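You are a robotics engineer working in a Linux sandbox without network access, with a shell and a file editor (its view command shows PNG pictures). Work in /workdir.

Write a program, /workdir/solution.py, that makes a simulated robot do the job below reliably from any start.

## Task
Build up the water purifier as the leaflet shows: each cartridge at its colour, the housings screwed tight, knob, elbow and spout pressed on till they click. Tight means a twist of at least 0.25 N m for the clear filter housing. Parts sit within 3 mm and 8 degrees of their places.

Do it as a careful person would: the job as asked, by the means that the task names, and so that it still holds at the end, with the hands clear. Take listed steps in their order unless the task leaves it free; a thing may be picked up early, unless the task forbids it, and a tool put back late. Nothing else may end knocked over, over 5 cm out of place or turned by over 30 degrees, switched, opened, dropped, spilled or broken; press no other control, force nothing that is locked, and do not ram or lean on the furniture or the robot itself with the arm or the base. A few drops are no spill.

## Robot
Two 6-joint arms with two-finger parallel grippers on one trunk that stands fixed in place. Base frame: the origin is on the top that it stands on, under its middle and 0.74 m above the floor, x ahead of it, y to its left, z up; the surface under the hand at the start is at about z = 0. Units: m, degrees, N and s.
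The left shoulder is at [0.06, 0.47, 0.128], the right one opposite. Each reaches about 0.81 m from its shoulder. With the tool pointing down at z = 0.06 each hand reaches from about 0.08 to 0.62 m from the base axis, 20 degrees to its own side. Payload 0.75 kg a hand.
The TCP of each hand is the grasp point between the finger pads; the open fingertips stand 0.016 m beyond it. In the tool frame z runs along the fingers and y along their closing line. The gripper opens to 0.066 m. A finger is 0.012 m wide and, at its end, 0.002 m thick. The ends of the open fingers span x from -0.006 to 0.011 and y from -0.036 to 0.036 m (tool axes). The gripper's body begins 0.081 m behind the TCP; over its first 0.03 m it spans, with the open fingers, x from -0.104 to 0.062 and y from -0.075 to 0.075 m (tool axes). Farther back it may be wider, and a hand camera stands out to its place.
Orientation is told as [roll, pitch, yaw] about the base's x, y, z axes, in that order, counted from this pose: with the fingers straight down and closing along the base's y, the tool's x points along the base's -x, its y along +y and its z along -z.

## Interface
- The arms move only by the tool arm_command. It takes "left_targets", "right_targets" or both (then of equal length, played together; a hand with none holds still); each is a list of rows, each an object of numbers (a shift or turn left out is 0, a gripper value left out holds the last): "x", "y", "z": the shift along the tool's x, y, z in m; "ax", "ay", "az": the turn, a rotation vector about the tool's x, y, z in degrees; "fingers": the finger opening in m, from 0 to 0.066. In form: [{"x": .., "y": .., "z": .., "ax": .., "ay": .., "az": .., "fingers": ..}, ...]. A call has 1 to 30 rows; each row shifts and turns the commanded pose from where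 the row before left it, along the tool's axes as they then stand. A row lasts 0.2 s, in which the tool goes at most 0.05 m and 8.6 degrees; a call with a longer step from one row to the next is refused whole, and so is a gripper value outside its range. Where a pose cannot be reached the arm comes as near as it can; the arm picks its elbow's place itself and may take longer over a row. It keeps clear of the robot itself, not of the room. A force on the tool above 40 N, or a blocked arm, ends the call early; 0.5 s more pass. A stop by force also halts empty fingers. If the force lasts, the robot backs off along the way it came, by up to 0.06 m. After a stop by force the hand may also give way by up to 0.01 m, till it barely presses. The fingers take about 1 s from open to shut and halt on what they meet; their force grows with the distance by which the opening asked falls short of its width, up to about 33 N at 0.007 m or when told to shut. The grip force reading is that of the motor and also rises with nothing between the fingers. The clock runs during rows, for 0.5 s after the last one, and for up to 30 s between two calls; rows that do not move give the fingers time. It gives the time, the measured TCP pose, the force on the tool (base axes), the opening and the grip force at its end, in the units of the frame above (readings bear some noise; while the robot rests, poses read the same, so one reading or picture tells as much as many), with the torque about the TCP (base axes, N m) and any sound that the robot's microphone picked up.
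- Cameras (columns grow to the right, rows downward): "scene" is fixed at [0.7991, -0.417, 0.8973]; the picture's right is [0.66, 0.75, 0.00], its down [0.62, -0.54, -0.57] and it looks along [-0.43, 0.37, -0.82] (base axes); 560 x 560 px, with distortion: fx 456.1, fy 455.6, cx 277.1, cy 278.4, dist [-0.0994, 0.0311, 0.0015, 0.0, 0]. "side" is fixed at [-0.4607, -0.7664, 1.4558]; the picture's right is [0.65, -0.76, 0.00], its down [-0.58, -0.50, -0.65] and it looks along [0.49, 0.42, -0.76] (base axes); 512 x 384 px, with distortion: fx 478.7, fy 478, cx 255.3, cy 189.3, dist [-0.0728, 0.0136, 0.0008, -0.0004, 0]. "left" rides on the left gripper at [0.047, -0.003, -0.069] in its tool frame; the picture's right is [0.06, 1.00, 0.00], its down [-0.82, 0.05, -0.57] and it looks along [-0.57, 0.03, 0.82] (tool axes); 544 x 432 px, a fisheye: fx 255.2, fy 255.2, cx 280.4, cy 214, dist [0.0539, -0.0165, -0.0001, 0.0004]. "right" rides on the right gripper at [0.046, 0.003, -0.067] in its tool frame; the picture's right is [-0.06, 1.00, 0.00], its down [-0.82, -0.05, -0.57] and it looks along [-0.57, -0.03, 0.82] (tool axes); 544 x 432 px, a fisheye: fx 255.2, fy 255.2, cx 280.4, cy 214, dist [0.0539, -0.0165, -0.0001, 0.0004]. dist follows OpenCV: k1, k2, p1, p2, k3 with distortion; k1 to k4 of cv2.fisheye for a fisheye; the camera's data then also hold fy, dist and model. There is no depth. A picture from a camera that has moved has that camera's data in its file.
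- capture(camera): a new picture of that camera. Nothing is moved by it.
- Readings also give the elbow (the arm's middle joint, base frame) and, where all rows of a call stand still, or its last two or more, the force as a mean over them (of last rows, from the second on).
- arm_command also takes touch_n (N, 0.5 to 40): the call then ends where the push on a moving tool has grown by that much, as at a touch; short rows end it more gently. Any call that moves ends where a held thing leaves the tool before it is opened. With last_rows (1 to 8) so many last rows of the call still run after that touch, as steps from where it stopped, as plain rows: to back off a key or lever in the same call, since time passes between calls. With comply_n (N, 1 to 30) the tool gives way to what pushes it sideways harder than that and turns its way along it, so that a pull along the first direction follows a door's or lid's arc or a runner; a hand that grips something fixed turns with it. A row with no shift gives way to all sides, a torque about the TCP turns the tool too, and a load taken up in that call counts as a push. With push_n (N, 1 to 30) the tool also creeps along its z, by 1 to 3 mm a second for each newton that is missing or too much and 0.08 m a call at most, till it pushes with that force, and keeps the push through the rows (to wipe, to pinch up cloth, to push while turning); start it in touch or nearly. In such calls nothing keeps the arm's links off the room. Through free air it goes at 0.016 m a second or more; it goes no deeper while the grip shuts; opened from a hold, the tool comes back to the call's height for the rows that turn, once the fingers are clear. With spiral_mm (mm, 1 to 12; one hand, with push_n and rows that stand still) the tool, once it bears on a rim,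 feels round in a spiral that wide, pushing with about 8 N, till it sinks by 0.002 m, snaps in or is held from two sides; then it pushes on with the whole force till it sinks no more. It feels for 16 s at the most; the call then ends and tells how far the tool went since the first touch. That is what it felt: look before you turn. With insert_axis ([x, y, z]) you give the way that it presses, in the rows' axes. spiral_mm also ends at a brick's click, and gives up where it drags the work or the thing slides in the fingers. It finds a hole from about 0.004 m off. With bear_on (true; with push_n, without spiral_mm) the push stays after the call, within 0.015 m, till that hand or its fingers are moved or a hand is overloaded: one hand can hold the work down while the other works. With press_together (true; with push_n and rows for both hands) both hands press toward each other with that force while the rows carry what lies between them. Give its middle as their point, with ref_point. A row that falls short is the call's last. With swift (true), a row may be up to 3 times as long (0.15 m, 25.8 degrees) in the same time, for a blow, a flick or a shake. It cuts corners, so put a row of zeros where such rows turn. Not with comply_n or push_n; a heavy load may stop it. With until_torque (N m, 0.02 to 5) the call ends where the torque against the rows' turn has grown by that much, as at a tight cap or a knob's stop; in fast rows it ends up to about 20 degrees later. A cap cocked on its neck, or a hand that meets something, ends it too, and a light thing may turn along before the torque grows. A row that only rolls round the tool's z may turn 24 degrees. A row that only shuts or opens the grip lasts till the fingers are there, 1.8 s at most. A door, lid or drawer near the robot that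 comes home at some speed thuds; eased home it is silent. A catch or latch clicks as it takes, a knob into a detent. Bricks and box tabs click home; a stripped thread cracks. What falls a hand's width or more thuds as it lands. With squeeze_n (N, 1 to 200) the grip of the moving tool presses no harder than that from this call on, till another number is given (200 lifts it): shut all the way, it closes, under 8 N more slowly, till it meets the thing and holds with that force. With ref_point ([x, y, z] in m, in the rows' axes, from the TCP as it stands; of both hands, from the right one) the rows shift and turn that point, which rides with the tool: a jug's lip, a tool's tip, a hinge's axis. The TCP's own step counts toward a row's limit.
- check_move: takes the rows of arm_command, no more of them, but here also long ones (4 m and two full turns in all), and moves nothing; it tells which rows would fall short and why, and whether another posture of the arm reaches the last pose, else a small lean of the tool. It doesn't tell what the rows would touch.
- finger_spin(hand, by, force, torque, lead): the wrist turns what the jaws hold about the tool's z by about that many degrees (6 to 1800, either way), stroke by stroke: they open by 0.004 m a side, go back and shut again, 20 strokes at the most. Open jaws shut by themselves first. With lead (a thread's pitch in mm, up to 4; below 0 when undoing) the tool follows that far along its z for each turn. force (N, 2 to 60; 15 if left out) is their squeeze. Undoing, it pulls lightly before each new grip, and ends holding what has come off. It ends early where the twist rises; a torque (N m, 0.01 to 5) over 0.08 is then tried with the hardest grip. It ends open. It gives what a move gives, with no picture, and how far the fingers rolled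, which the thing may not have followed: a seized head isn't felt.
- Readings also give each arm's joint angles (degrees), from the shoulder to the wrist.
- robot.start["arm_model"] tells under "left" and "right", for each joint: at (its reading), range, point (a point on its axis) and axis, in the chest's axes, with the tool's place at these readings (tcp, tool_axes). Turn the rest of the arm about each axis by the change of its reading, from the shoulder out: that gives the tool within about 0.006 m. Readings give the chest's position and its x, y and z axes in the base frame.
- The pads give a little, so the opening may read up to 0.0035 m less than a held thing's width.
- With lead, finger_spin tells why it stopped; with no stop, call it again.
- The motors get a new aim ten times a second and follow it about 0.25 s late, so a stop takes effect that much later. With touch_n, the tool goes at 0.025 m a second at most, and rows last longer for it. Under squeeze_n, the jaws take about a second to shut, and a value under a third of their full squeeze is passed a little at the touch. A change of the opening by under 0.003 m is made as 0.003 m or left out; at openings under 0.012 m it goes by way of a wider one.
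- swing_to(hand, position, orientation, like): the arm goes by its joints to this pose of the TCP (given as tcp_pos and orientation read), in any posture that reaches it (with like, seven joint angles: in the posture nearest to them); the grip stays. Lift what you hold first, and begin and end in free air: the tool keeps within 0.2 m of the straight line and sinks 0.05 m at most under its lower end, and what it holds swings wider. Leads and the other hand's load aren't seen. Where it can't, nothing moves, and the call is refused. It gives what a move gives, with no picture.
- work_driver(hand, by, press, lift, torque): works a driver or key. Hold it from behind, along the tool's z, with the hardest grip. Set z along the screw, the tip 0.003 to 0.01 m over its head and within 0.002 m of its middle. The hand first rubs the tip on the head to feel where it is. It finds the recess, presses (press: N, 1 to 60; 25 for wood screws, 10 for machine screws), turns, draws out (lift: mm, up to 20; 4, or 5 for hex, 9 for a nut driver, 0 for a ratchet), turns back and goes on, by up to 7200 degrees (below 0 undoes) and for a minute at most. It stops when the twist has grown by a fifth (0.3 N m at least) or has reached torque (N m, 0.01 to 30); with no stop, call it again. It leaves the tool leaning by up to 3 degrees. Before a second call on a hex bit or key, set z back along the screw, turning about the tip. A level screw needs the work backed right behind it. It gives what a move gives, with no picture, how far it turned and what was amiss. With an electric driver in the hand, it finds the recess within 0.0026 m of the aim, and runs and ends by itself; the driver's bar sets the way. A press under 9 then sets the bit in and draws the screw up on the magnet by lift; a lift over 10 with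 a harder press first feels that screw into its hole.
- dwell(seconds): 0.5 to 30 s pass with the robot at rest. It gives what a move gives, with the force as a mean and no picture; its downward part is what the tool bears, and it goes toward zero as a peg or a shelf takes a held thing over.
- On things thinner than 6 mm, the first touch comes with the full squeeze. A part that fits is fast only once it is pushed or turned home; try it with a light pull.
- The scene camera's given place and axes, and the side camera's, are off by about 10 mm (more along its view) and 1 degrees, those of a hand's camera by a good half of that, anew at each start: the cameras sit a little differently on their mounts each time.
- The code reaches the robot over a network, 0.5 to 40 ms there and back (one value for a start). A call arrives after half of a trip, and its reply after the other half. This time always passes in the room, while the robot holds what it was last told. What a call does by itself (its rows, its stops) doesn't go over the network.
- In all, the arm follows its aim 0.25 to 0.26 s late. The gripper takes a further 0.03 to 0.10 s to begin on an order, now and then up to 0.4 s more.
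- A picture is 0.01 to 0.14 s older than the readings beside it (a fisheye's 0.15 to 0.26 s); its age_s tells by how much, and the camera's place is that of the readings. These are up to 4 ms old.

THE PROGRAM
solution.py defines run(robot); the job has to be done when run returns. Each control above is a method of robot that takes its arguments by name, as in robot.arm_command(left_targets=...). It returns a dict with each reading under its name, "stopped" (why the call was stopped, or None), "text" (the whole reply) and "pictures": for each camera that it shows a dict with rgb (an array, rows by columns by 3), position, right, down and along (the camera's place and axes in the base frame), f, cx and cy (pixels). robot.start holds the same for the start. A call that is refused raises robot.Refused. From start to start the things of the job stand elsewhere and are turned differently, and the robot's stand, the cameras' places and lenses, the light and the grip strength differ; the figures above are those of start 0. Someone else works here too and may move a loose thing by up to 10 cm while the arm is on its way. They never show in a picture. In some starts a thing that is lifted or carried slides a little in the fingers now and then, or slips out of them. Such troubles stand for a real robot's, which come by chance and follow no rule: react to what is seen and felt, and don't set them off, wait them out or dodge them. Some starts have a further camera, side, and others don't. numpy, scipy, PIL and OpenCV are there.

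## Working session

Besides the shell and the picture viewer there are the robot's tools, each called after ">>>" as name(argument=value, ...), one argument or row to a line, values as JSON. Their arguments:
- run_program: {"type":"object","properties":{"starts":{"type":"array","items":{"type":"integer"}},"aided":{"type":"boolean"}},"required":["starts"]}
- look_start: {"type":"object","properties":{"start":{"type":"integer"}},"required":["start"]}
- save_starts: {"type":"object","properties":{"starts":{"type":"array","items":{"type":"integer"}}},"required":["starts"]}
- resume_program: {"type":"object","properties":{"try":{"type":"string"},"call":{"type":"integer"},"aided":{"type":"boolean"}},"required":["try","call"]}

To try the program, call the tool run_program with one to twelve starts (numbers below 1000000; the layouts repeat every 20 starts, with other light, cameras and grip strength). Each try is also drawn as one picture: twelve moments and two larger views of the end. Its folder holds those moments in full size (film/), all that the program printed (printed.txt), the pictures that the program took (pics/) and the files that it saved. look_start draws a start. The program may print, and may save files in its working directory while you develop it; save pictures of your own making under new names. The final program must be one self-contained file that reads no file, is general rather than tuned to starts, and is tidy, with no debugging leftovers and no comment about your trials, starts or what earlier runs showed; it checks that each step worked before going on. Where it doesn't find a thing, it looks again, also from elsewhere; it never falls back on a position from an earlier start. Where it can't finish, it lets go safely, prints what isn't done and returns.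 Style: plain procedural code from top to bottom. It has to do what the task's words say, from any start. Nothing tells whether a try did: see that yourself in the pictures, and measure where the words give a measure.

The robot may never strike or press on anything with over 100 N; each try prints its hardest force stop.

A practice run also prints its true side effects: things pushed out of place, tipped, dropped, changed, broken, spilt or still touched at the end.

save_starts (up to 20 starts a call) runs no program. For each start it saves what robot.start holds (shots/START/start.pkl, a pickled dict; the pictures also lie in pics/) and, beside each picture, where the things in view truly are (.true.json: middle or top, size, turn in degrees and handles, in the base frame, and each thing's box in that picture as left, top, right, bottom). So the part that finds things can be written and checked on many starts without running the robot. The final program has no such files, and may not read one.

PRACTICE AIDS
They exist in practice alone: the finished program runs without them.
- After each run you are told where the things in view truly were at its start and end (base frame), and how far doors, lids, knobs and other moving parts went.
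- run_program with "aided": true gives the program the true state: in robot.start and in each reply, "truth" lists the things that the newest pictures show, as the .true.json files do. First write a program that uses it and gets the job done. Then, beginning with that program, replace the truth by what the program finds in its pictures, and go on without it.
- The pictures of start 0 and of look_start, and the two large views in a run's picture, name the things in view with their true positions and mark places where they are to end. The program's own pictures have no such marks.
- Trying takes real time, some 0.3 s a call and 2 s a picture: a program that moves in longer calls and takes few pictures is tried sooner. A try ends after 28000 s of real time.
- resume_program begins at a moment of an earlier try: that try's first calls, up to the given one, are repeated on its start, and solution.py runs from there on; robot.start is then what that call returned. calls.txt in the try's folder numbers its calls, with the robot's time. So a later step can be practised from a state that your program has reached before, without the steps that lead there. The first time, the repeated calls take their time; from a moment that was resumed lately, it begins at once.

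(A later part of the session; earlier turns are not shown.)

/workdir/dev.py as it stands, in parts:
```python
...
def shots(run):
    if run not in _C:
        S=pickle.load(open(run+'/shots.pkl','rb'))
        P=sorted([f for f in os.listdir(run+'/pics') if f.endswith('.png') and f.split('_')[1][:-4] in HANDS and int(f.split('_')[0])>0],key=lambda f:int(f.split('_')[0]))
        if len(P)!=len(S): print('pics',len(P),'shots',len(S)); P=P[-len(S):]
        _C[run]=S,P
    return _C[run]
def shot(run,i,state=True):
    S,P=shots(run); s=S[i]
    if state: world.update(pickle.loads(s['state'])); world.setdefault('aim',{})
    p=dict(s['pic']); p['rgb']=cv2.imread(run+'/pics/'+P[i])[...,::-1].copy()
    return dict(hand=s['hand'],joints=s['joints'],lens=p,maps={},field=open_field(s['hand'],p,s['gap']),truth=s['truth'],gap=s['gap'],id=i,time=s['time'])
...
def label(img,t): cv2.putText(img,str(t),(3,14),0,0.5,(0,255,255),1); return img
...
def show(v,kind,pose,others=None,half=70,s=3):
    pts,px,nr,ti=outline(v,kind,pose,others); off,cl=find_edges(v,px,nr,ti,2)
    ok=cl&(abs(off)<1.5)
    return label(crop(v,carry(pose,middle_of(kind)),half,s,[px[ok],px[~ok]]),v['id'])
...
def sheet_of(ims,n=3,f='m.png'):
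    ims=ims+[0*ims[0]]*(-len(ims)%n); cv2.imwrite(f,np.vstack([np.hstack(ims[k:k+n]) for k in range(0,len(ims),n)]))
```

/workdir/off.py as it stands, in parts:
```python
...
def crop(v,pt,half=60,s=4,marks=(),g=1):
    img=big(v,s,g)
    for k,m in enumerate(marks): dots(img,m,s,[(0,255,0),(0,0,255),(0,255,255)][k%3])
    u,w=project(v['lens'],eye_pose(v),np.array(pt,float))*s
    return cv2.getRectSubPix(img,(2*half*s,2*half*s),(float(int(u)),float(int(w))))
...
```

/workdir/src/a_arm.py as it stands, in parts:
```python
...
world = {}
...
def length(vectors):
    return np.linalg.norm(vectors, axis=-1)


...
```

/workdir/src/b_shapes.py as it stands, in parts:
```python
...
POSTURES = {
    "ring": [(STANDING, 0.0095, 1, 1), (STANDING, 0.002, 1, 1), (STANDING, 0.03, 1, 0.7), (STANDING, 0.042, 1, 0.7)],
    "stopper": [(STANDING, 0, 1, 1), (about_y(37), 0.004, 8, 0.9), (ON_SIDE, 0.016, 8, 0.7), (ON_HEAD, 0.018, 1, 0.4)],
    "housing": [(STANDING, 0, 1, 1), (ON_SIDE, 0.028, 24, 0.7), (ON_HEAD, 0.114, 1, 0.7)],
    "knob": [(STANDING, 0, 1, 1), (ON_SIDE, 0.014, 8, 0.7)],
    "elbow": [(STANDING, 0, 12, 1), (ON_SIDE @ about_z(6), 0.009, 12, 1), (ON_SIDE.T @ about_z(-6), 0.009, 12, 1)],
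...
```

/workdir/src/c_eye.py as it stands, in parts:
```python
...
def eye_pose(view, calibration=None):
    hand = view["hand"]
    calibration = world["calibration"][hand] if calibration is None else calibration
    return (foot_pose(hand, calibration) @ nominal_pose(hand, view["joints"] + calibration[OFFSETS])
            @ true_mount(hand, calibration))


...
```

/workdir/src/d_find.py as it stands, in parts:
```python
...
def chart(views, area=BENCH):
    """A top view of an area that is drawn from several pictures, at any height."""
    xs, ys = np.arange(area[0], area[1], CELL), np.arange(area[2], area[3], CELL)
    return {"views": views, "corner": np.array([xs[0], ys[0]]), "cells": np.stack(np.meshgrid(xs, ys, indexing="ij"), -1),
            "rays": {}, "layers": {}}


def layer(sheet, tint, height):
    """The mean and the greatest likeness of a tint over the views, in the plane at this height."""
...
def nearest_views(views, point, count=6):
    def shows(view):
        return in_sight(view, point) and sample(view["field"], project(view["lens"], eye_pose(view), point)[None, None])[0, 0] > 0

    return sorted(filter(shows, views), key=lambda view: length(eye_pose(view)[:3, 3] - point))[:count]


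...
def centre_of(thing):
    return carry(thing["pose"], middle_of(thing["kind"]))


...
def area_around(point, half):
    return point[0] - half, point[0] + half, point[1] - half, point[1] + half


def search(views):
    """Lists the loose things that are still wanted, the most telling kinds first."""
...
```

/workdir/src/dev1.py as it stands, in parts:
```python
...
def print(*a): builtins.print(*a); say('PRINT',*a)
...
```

View /workdir/m.png

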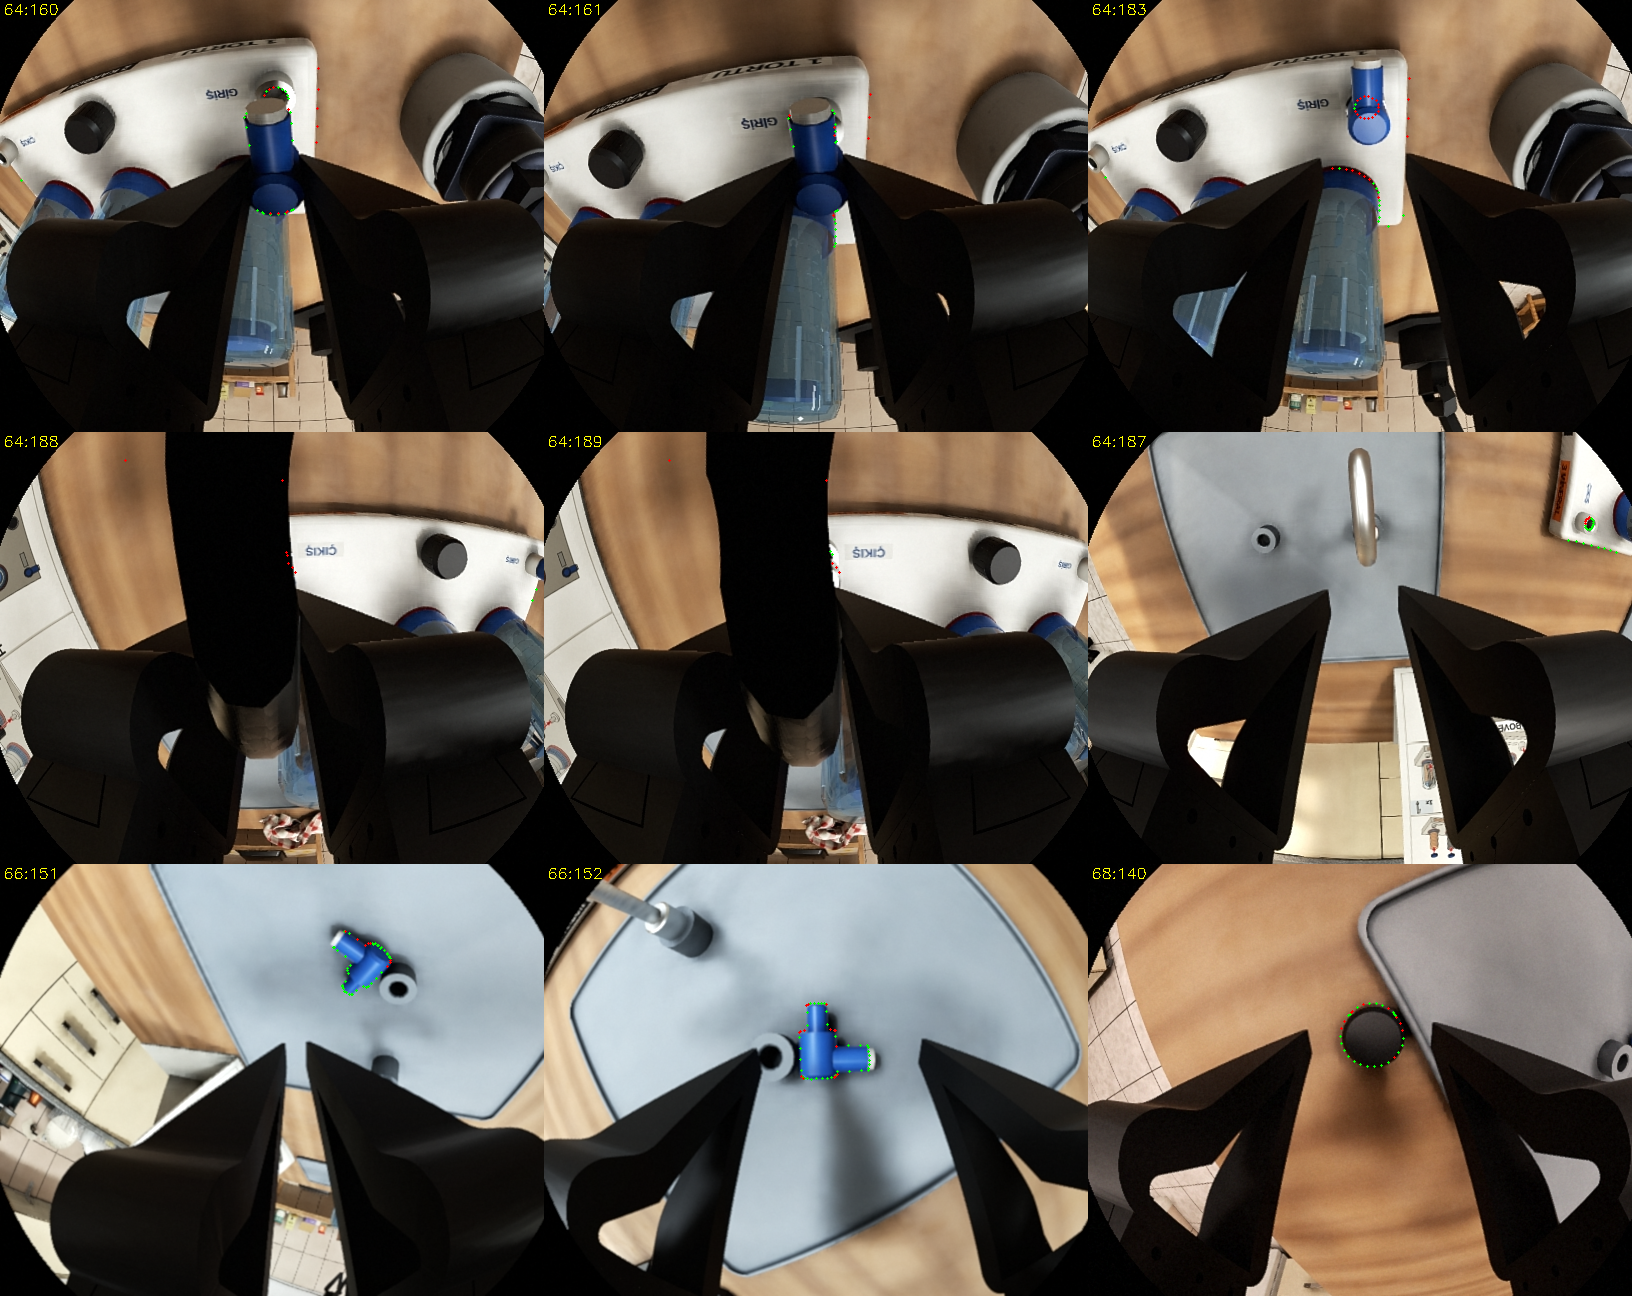

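```bash
cd /workdir && ls -l --time-style=full-iso runs/031_*/out.txt | cut -c25-; for s in 61 63; do sed -n '/===== knob/,$p' runs/031_start$s/out.txt | grep -v "  base #" | cut -c1-170; done
```

```text
    78 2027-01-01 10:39:24.801327079 +0000 runs/031_start60/out.txt
 28774 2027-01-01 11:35:07.545449253 +0000 runs/031_start61/out.txt
    80 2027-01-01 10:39:30.997327305 +0000 runs/031_start62/out.txt
 26062 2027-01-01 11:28:49.713435444 +0000 runs/031_start63/out.txt
 34276 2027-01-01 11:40:42.485461495 +0000 runs/031_start64/out.txt
 27222 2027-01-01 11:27:06.297431664 +0000 runs/031_start66/out.txt
    78 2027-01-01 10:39:28.489327213 +0000 runs/031_start67/out.txt
 23648 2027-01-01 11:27:10.753431827 +0000 runs/031_start68/out.txt
1294.2 ===== knob cpu 137 calls 813 pics 144
1305.7  examine #144 True knob [ 256.4 -475.    11.9] y-0 t0 | err [-0.5  1.  -2.1] y-16.0 t0 share 0.88  
1305.7  plan right cost 1.6 final True tilts 15 15 point [ 0.  0. 14.]
1318.6  picked #146 ('knob', 0.91, 29) knob [ 257.2 -474.8   42.8] y180 t1 | err [-0.6  1.2 -1.2] y-16.0 t0 g 0.0275
1324.8   load #147 [(1.0, 18), (0.95, 20), (0.9, 18)] d [0.1 0.1 1.6] [-0.1 -2.1 -0. ]
1328.4   load #148 [(0.95, 18), (0.95, 18), (0.7, 14)] d [-0.2 -0.   0.3] [-0.  -0.5 -0. ]
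1328.4  lined up onbase [  1.6 -43.9  62.5] t0.4 | true [  0.1 -45.1  65. ] y-62 t3 z[0.055, 0.076]
1331.3  lowered onbase [  1.9 -43.2  46.2] t0.1 | true [  0.1 -44.1  49. ] y-62 t3 z[0.039, 0.06] F[1.0, 1.3, 5.0] T[-0.33, 0.14, 0.19] g0.0275
1332.6   bear 7 [ 0.7  0.1 -2.6] F[0.8, 5.6, 6.7] T[-0.03, 0.28, -0.07] g0.0275 [0.036, 0.056]
1336.3  released onbase [  1.8 -43.3  42.7] t1.2 | true [  0.  -43.1  45. ] y-61 t0 z[0.035, 0.054]
1337.5  placed ('knob', 0.94, 30) onbase [ -0.  -44.   44.5] t0.0 | true [  0.  -43.1  45. ] y-61 t0 z[0.035, 0.054]
1344.6   bear 7 [-0.5 -1.1  1.2] F[-0.6, -1.6, 6.8] T[0.39, -0.01, -0.05] g0.007 [0.035, 0.054]
1345.9   bear 13 [-1.1 -1.7  1. ] F[-1.8, -2.6, 17.0] T[0.04, 0.0, 0.01] g0.007 [0.035, 0.054]
1347.0   ! arm_command  snap
1347.0   bear 18 [-1.5 -1.8  0.2] F[-1.0, -1.8, 22.0] T[0.14, 0.15, -0.01] g0.007 [0.034, 0.053]
1349.2  pushed onbase [ -0.  -44.   43.5] t0.0 | true [  0.1 -44.1  44. ] y-62 t0 z[0.034, 0.053]
1350.4  CONFIRMED ('knob', 1.0, 26) onbase [ -0.  -44.   43.5] t0.0 | true [  0.1 -44.1  44. ] y-62 t0 z[0.034, 0.053]
1350.4 ===== elbow cpu 138 calls 853 pics 151
1359.7  examine #151 True elbow [ 342.5 -429.6   12.2] y30 t91 | err [0.7 1.5 0.2] y38.0 t90 share 0.99  
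1359.7  plan right cost 8.8 final False tilts 31 60 point [  0. -12.  27.]
1373.2  picked #153 ('elbow', 0.8, 41) elbow [ 344.1 -429.9   41.9] y27 t91 | err [ 0.3  1.2 -0.1] y35.0 t90 g 0.0398
1380.4   load #154 [(0.84, 37), (0.82, 36), (0.16, 7)] d [-0.4  0.3  0.2] [ 0.3 -0.3 -0.4]
1383.4   load #155 [(0.73, 32), (0.45, 20), (0.14, 5)] d [0.  0.1 0.1] [ 0.1 -0.4 -0.1]
1383.4  lined up onbase [-118.9  -55.5   69.2] t0.6 | true [-119.6  -53.5   69. ] y-31 t0 z[0.051, 0.087]
1386.3  lowered onbase [-118.3  -55.9   50.7] t0.4 | true [-118.6  -53.4   50. ] y-31 t0 z[0.032, 0.068] F[-0.5, -1.4, 4.0] T[0.06, 0.16, 0.28] g0.0398
1390.0  released onbase [-118.3  -55.9   50.7] t0.4 | true [-119.6  -53.5   49. ] y-34 t6 z[0.029, 0.069]
1404.6  examine #156 True elbow [124.1 -44.5  49.3] y-38 t4 | err [-0.8 -0.5  0.3] y-38.0 t6 share 0.98  
1404.6  plan right cost 1.8 final True tilts 19 15 point [ 0.  0. 27.]
1423.6  picked #158 ('elbow', 0.9, 37) elbow [123.6 -44.9  82.9] y-39 t4 | err [-0.3 -0.8 -0.1] y-39.0 t6 g 0.0165
1426.2   load #159 [(0.94, 15), (0.94, 15), (0.33, 6)] d [-0.6  0.2  0.1] [ 0.1 -0.3 -0. ]
1429.9   load #160 [(0.75, 12), (0.38, 5), (0.26, 5)] d [-0.4  0.1  0.4] [0.1 0.2 0. ]
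1431.1  lined up onbase [-111.5  -57.4   66.3] t0.2 | true [-111.4  -54.9   66. ] y0 t2 z[0.048, 0.085]
1437.4   load #161 [(0.94, 15), (0.94, 15), (0.42, 10)] d [-1.1 -0.   0.1] [0.  0.8 0. ]
1442.9   load #162 [(0.69, 11), (0.69, 11), (0.26, 5)] d [ 0.1 -0.1  0. ] [-0. -0.  0.]
1444.9  lined up onbase [-113.5  -55.2   67.4] t0.3 | true [-113.4  -55.    70. ] y-1 t6 z[0.05, 0.09]
1447.7  lowered onbase [-113.1  -54.1   51.4] t0.4 | true [-112.5  -54.    54. ] y-2 t6 z[0.034, 0.074] F[0.2, 0.2, 3.8] T[-0.2, -0.06, 0.04] g0.0165
1449.0   bear 7 [ 0.9 -2.2 -1.1] F[0.8, 1.6, 2.9] T[0.52, 0.06, -0.06] g0.0165 [0.031, 0.067]
1452.7  released onbase [-112.8  -56.9   48.4] t0.6 | true [-114.4  -56.1   49. ] y-6 t5 z[0.029, 0.069]
1453.9  placed ('elbow', 0.71, 29) onbase [-112.   -57.5   49. ] t0.0 | true [-114.4  -56.1   49. ] y-6 t5 z[0.029, 0.069]
1463.0   bear 7 [ 0.8 -0.7  1.8] F[-0.2, -5.9, 7.1] T[0.36, 0.02, 0.01] g0.007 [0.029, 0.069]
1464.1   bear 13 [ 1.3 -0.9  0.9] F[2.2, 7.1, 19.2] T[-0.4, 0.16, -0.01] g0.007 [0.028, 0.068]
1465.2   ! arm_command  snap
1465.2   bear 18 [ 2.3 -0.4  0.3] F[1.0, -2.1, 20.4] T[0.12, -0.12, 0.0] g0.007 [0.03, 0.066]
1467.6  pushed onbase [-112.   -57.5   48. ] t0.0 | true [-113.4  -55.    48. ] y-6 t0 z[0.03, 0.066]
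1468.8  CONFIRMED ('elbow', 0.97, 38) onbase [-112.   -57.5   48. ] t0.0 | true [-113.4  -55.    48. ] y-6 t0 z[0.03, 0.066]
1468.8 ===== spout cpu 143 calls 937 pics 165
1476.5  examine #165 True spout [ 302.6 -303.3   74.9] y-91 t4 | err [-3.7 -0.2 -1.1] y-89.0 t3 share 0.56  
1476.5  plan right cost 0.4 final True tilts 4 0 point [ 0.  0. 60.]
1491.9  picked #167 ('spout', 0.76, 22) spout [ 302.1 -302.   108.5] y-90 t4 | err [-5.1  0.1 -1.5] y-88.0 t2 g 0.0077
1498.2   load #168 [(0.33, 2), (0.25, 2), (0.12, 1)] d [0. 0. 0.] [0. 0. 0.]
1504.4   load #169 [(0.12, 1), (0.12, 1), (0.25, 2)] d [0. 0. 0.] [0. 0. 0.]
1510.3   load #170 [(0.33, 2), (0.12, 1), (0.12, 1)] d [0. 0. 0.] [0. 0. 0.]
1510.3  lined up onbase [113.6 -67.7 111.2] t0.1 | true [114.8 -65.1 112. ] y2 t1 z[0.046, 0.178]
1513.2  lowered onbase [112.6 -67.9  95.9] t0.2 | true [113.8 -65.2  97. ] y1 t1 z[0.031, 0.163] F[-0.1, -0.6, 6.8] T[0.0, 0.2, -0.03] g0.0077
1514.3   bear 7 [-0.6  0.8  2.4] F[-0.1, -0.8, 11.9] T[0.15, -0.27, 0.05] g0.0077 [0.031, 0.163]
1515.6   bear 13 [-2.   0.4  1.8] F[-1.9, -3.7, 14.9] T[0.08, -0.06, 0.02] g0.0077 [0.031, 0.162]
1516.7   ! arm_command  snap
1516.7   bear 18 [-3.1 -0.6 -0.9] F[2.4, 3.8, 19.5] T[-0.27, 0.28, 0.01] g0.0077 [0.03, 0.161]
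1521.4  released onbase [111.6 -69.   92.7] t0.4 | true [111.9 -66.4  95. ] y1 t0 z[0.03, 0.161]
1522.6  CONFIRMED ('spout', 0.5, 15) onbase [112.  -68.5  92.8] t0.0 | true [111.9 -66.4  95. ] y1 t0 z[0.03, 0.161]
1524.9 PRINT The purifier is built up.
1524.9 END cpu 145 calls 978 pics 172
1221.0 ===== knob cpu 131 calls 726 pics 138
1231.6  examine #138 True knob [ 297.1 -426.1   11. ] y-0 t0 | err [ 3.1 -0.3 -3. ] y29.0 t0 share 0.93  
1231.6  plan right cost 1.5 final True tilts 15 15 point [ 0.  0. 14.]
1242.0  picked #140 ('knob', 0.97, 31) knob [ 296.3 -425.7   40.2] y150 t0 | err [ 3.3  0.1 -2.8] y31.0 t0 g 0.0273
1248.2   load #141 [(1.0, 19), (0.78, 14), (0.47, 9)] d [-0.3 -0.2  0. ] [ 0.3 -1.3  0.1]
1252.1   load #142 [(1.0, 19), (0.74, 14), (0.4, 8)] d [ 0.1 -0.  -0.1] [ 0.3 -0.4  0.1]
1254.2  lined up onbase [ -0.3 -44.1  60.6] t0.2 | true [ -0.9 -44.2  63. ] y15 t2 z[0.053, 0.073]
1256.8  lowered onbase [  1.  -44.4  43.8] t0.1 | true [  0.1 -44.1  46. ] y15 t2 z[0.036, 0.056] F[1.0, 1.2, 4.0] T[-0.27, 0.09, 0.13] g0.0273
1258.4   bear 7 [ 1.1 -0.8 -1.4] F[-2.2, 2.5, 6.3] T[0.32, -0.12, -0.14] g0.0273 [0.035, 0.055]
1262.1  released onbase [  0.6 -44.5  42.3] t1.1 | true [  0.1 -44.1  45. ] y16 t0 z[0.035, 0.054]
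1263.3  placed ('knob', 1.0, 32) onbase [  0.  -44.   44.5] t0.0 | true [  0.1 -44.1  45. ] y16 t0 z[0.035, 0.054]
1270.5   bear 7 [ 0.4 -0.4  1.6] F[0.8, 1.4, 9.4] T[0.17, -0.04, 0.02] g0.0066 [0.035, 0.054]
1271.6   bear 13 [ 0.6 -0.8  1.4] F[-1.4, -3.0, 15.6] T[0.37, -0.24, 0.05] g0.0066 [0.035, 0.054]
1272.7   ! arm_command  snap
1272.7   bear 18 [ 0.9 -1.2  0.8] F[1.4, -0.4, 21.0] T[0.16, 0.08, 0.05] g0.0061 [0.034, 0.053]
1275.1  pushed onbase [  0.  -44.   43.5] t0.0 | true [  0.1 -44.1  44. ] y15 t0 z[0.034, 0.053]
1276.3  CONFIRMED ('knob', 0.92, 24) onbase [  0.  -44.   43.5] t0.0 | true [  0.1 -44.1  44. ] y15 t0 z[0.034, 0.053]
1276.3 ===== elbow cpu 133 calls 767 pics 145
1285.1  examine #145 True elbow [ 375.2 -352.7   22.3] y-90 t0 | err [0.2 0.1 0.3] y-90.0 t0 share 0.85  
1285.1  plan right cost 0.9 final True tilts 15 15 point [ 0.  0. 27.]
1295.7  picked #147 ('elbow', 0.8, 33) elbow [ 375.3 -353.2   56.5] y-91 t0 | err [ 0.3  0.6 -0.5] y-91.0 t0 g 0.0165
1301.7   load #148 [(0.84, 16), (0.94, 17), (0.2, 5)] d [-0.8 -0.2  1.2] [-0.5 -1.  -0.2]
1308.5   load #149 [(0.88, 14), (0.45, 5), (0.12, 2)] d [ 0.1 -0.1 -0.3] [ 0.1 -0.7  0. ]
1310.6  lined up onbase [-111.9  -56.1   67.3] t0.1 | true [-112.5  -54.    68. ] y-2 t2 z[0.049, 0.086]
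1313.3  lowered onbase [-111.8  -56.    49.2] t0.2 | true [-112.5  -54.    50. ] y-2 t1 z[0.031, 0.068] F[0.7, 1.5, 6.4] T[-0.32, -0.01, 0.01] g0.0165
1314.6   bear 7 [ 0.4 -0.8  0.4] F[-0.1, -0.3, 6.0] T[0.54, -0.08, -0.01] g0.0165 [0.031, 0.068]
1318.4  released onbase [-111.4  -57.1   49.4] t0.1 | true [-111.4  -55.9   49. ] y2 t5 z[0.029, 0.069]
1319.6  placed ('elbow', 0.9, 36) onbase [-112.   -57.5   49. ] t0.0 | true [-111.4  -55.9   49. ] y2 t5 z[0.029, 0.069]
1328.8   bear 7 [-1.   0.7  2.4] F[0.5, 2.2, 9.3] T[0.03, 0.07, 0.0] g0.0053 [0.03, 0.068]
1330.0   bear 13 [-1.4  1.   2.2] F[0.3, 5.2, 16.2] T[0.03, -0.08, 0.01] g0.0053 [0.03, 0.068]
1331.1   ! arm_command  snap
1331.1   bear 18 [-2.   2.2  0.9] F[1.6, 11.6, 20.1] T[-0.19, -0.05, 0.02] g0.0051 [0.03, 0.066]
1333.8  pushed onbase [-112.   -57.5   48. ] t0.0 | true [-111.4  -54.9   48. ] y2 t0 z[0.03, 0.066]
1335.0  CONFIRMED ('elbow', 0.97, 34) onbase [-112.   -57.5   48. ] t0.0 | true [-111.4  -54.9   48. ] y2 t0 z[0.03, 0.066]
1335.0 ===== spout cpu 134 calls 811 pics 152
1343.6  examine #152 True spout [ 359.1 -258.1   75.1] y-91 t3 | err [ 0.1  0.7 -0.9] y-90.0 t3 share 0.61  
1343.6  plan right cost 0.4 final True tilts 3 0 point [ 0.  0. 60.]
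1358.2  picked #154 ('spout', 0.66, 27) spout [ 359.7 -259.4  103.1] y-90 t3 | err [-0.2  0.4 -1.9] y-92.0 t2 g 0.0076
1364.2   load #155 [(0.38, 6), (0.35, 6), (0.42, 8)] d [0. 0. 0.] [0. 0. 0.]
1370.7   load #156 [(0.23, 5), (0.28, 7), (0.28, 7)] d [0. 0. 0.] [0. 0. 0.]
1373.8  lined up onbase [112.7 -67.8 111.7] t0.1 | true [111.  -67.4 113. ] y-1 t1 z[0.047, 0.179]
1376.7  lowered onbase [112.4 -67.8  95.7] t0.3 | true [110.9 -66.4  97. ] y-2 t0 z[0.031, 0.162] F[0.1, 0.4, 6.6] T[-0.17, 0.21, -0.01] g0.0076
1377.8   bear 7 [-0.4 -0.6  2.7] F[-5.7, -9.0, 6.0] T[0.31, -0.35, 0.04] g0.0076 [0.031, 0.162]
1379.2   ! arm_command  snap
1379.2   bear 13 [-0.1 -0.3  1.8] F[4.0, 5.7, 16.8] T[-0.31, 0.06, 0.02] g0.0076 [0.03, 0.161]
1383.7  released onbase [112.6 -67.7  94.7] t0.1 | true [111.  -67.4  95. ] y-2 t0 z[0.03, 0.161]
1384.8  CONFIRMED ('spout', 0.63, 26) onbase [112.  -68.5  92.8] t0.0 | true [111.  -67.4  95. ] y-2 t0 z[0.03, 0.161]
1387.2 PRINT The purifier is built up.
1387.2 END cpu 136 calls 847 pics 158
```

```bash
cd /workdir && cat > t38.py <<'EOF'
exec(open('dev.py').read())
import resource
R='runs/031_start64'
V=[shot(R,i) for i in list(range(16))+list(range(46,62))]
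shot(R,16); world['begun']=None
rss=lambda:resource.getrusage(0).ru_maxrss//1024
print(rss()); t=time.time()
shot(R,40); world['wanted']={**dict.fromkeys(POSTURES, 1), "ring": 3, "stopper": 3, "housing": 3}; world['base']=pickle.loads(shots(R)[0][35]['state'])['base']
search(V[:16]); print(rss(),time.time()-t)
s=world['sheet']; print(len(s['layers']),s['cells'].shape,len(s['rays']),sum(a.nbytes for l in s['layers'].values() for a in l)>>20,sum(a.nbytes for l in s['rays'].values() for a in l)>>20,sum(m.nbytes for v in V for m in v['maps'].values())>>20,list(V[0]['maps']))
print([(t['kind'],round(t['merit'],2)) for t in world['things']])
EOF
python3 t38.py
```

```text
155
579 12.57296633720398
42 (291, 700, 2) 23 65 34 304 ['balanced', ('like', 'clear'), ('like', 'blue'), ('like', 'hole'), ('like', 'white'), 'white', 'hole', 'green', ('like', 'black'), ('like', 'orange'), 'orange', ('like', 'red'), 'red', 'blue', ('like', 'steel'), ('like', 'flange'), 'flange', 'steel', 'black']
[('housing', np.float32(0.39)), ('housing', np.float32(0.35)), ('housing', np.float32(0.25)), ('orange', np.float32(0.59)), ('black', np.float32(0.47)), ('white', np.float32(0.39)), ('ring', np.float32(0.91)), ('ring', np.float32(0.91)), ('ring', np.float32(0.9)), ('stopper', np.float32(0.93)), ('stopper', np.float32(0.86)), ('elbow', np.float32(0.84)), ('stopper', np.float32(0.57)), ('spout', np.float32(0.23)), ('knob', np.float32(0.71)), ('holder', np.float32(0.27))]
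```

```bash
cd /workdir && cat > t39.py <<'EOF'
exec(open('dev.py').read())
R='runs/031_start64'
ims=[]
pt=np.array([0.377,-0.266,0.011])
S=shots(R)[0]; c=[]
for i in range(199,len(S)):
    v=shot(R,i)
    if nearest_views([v],pt): c.append((length(eye_pose(v)[:3,3]-pt),i))
for d,i in sorted(c)[:4]:
    v=shot(R,i); ims.append(label(crop(v,pt,100,2),f'{i} {d:.2f}'))
for R,i in (('runs/031_start63',152),('runs/031_start63',153),('runs/031_start61',166),('runs/031_start63',158-1)):
    v=shot(R,i); t=[t for t in world['things'] if t['kind']=='spout'][0]
    ims.append(show(v,'spout',t['pose'],None,100,2))
for R,ii,kind in (('runs/031_start66',(150,151),'elbow'),('runs/031_start68',(138,139),'knob'),('runs/031_start64',(152,153),'elbow'),('runs/031_start61',(151,152),'elbow')):
    V=[shot(R,i) for i in ii]; t=[t for t in world['things'] if t['kind']==kind][0]
    sh=chart(V,area_around(centre_of(t),0.05)); L=layer(sh,'plain',0.004)[1][:50,:50]
    ims.append(cv2.cvtColor(cv2.resize((L*255).astype(np.uint8),(400,400),interpolation=0),cv2.COLOR_GRAY2BGR))
sheet_of(ims,4)
EOF
python3 t39.py
```

```text
(no output)
```

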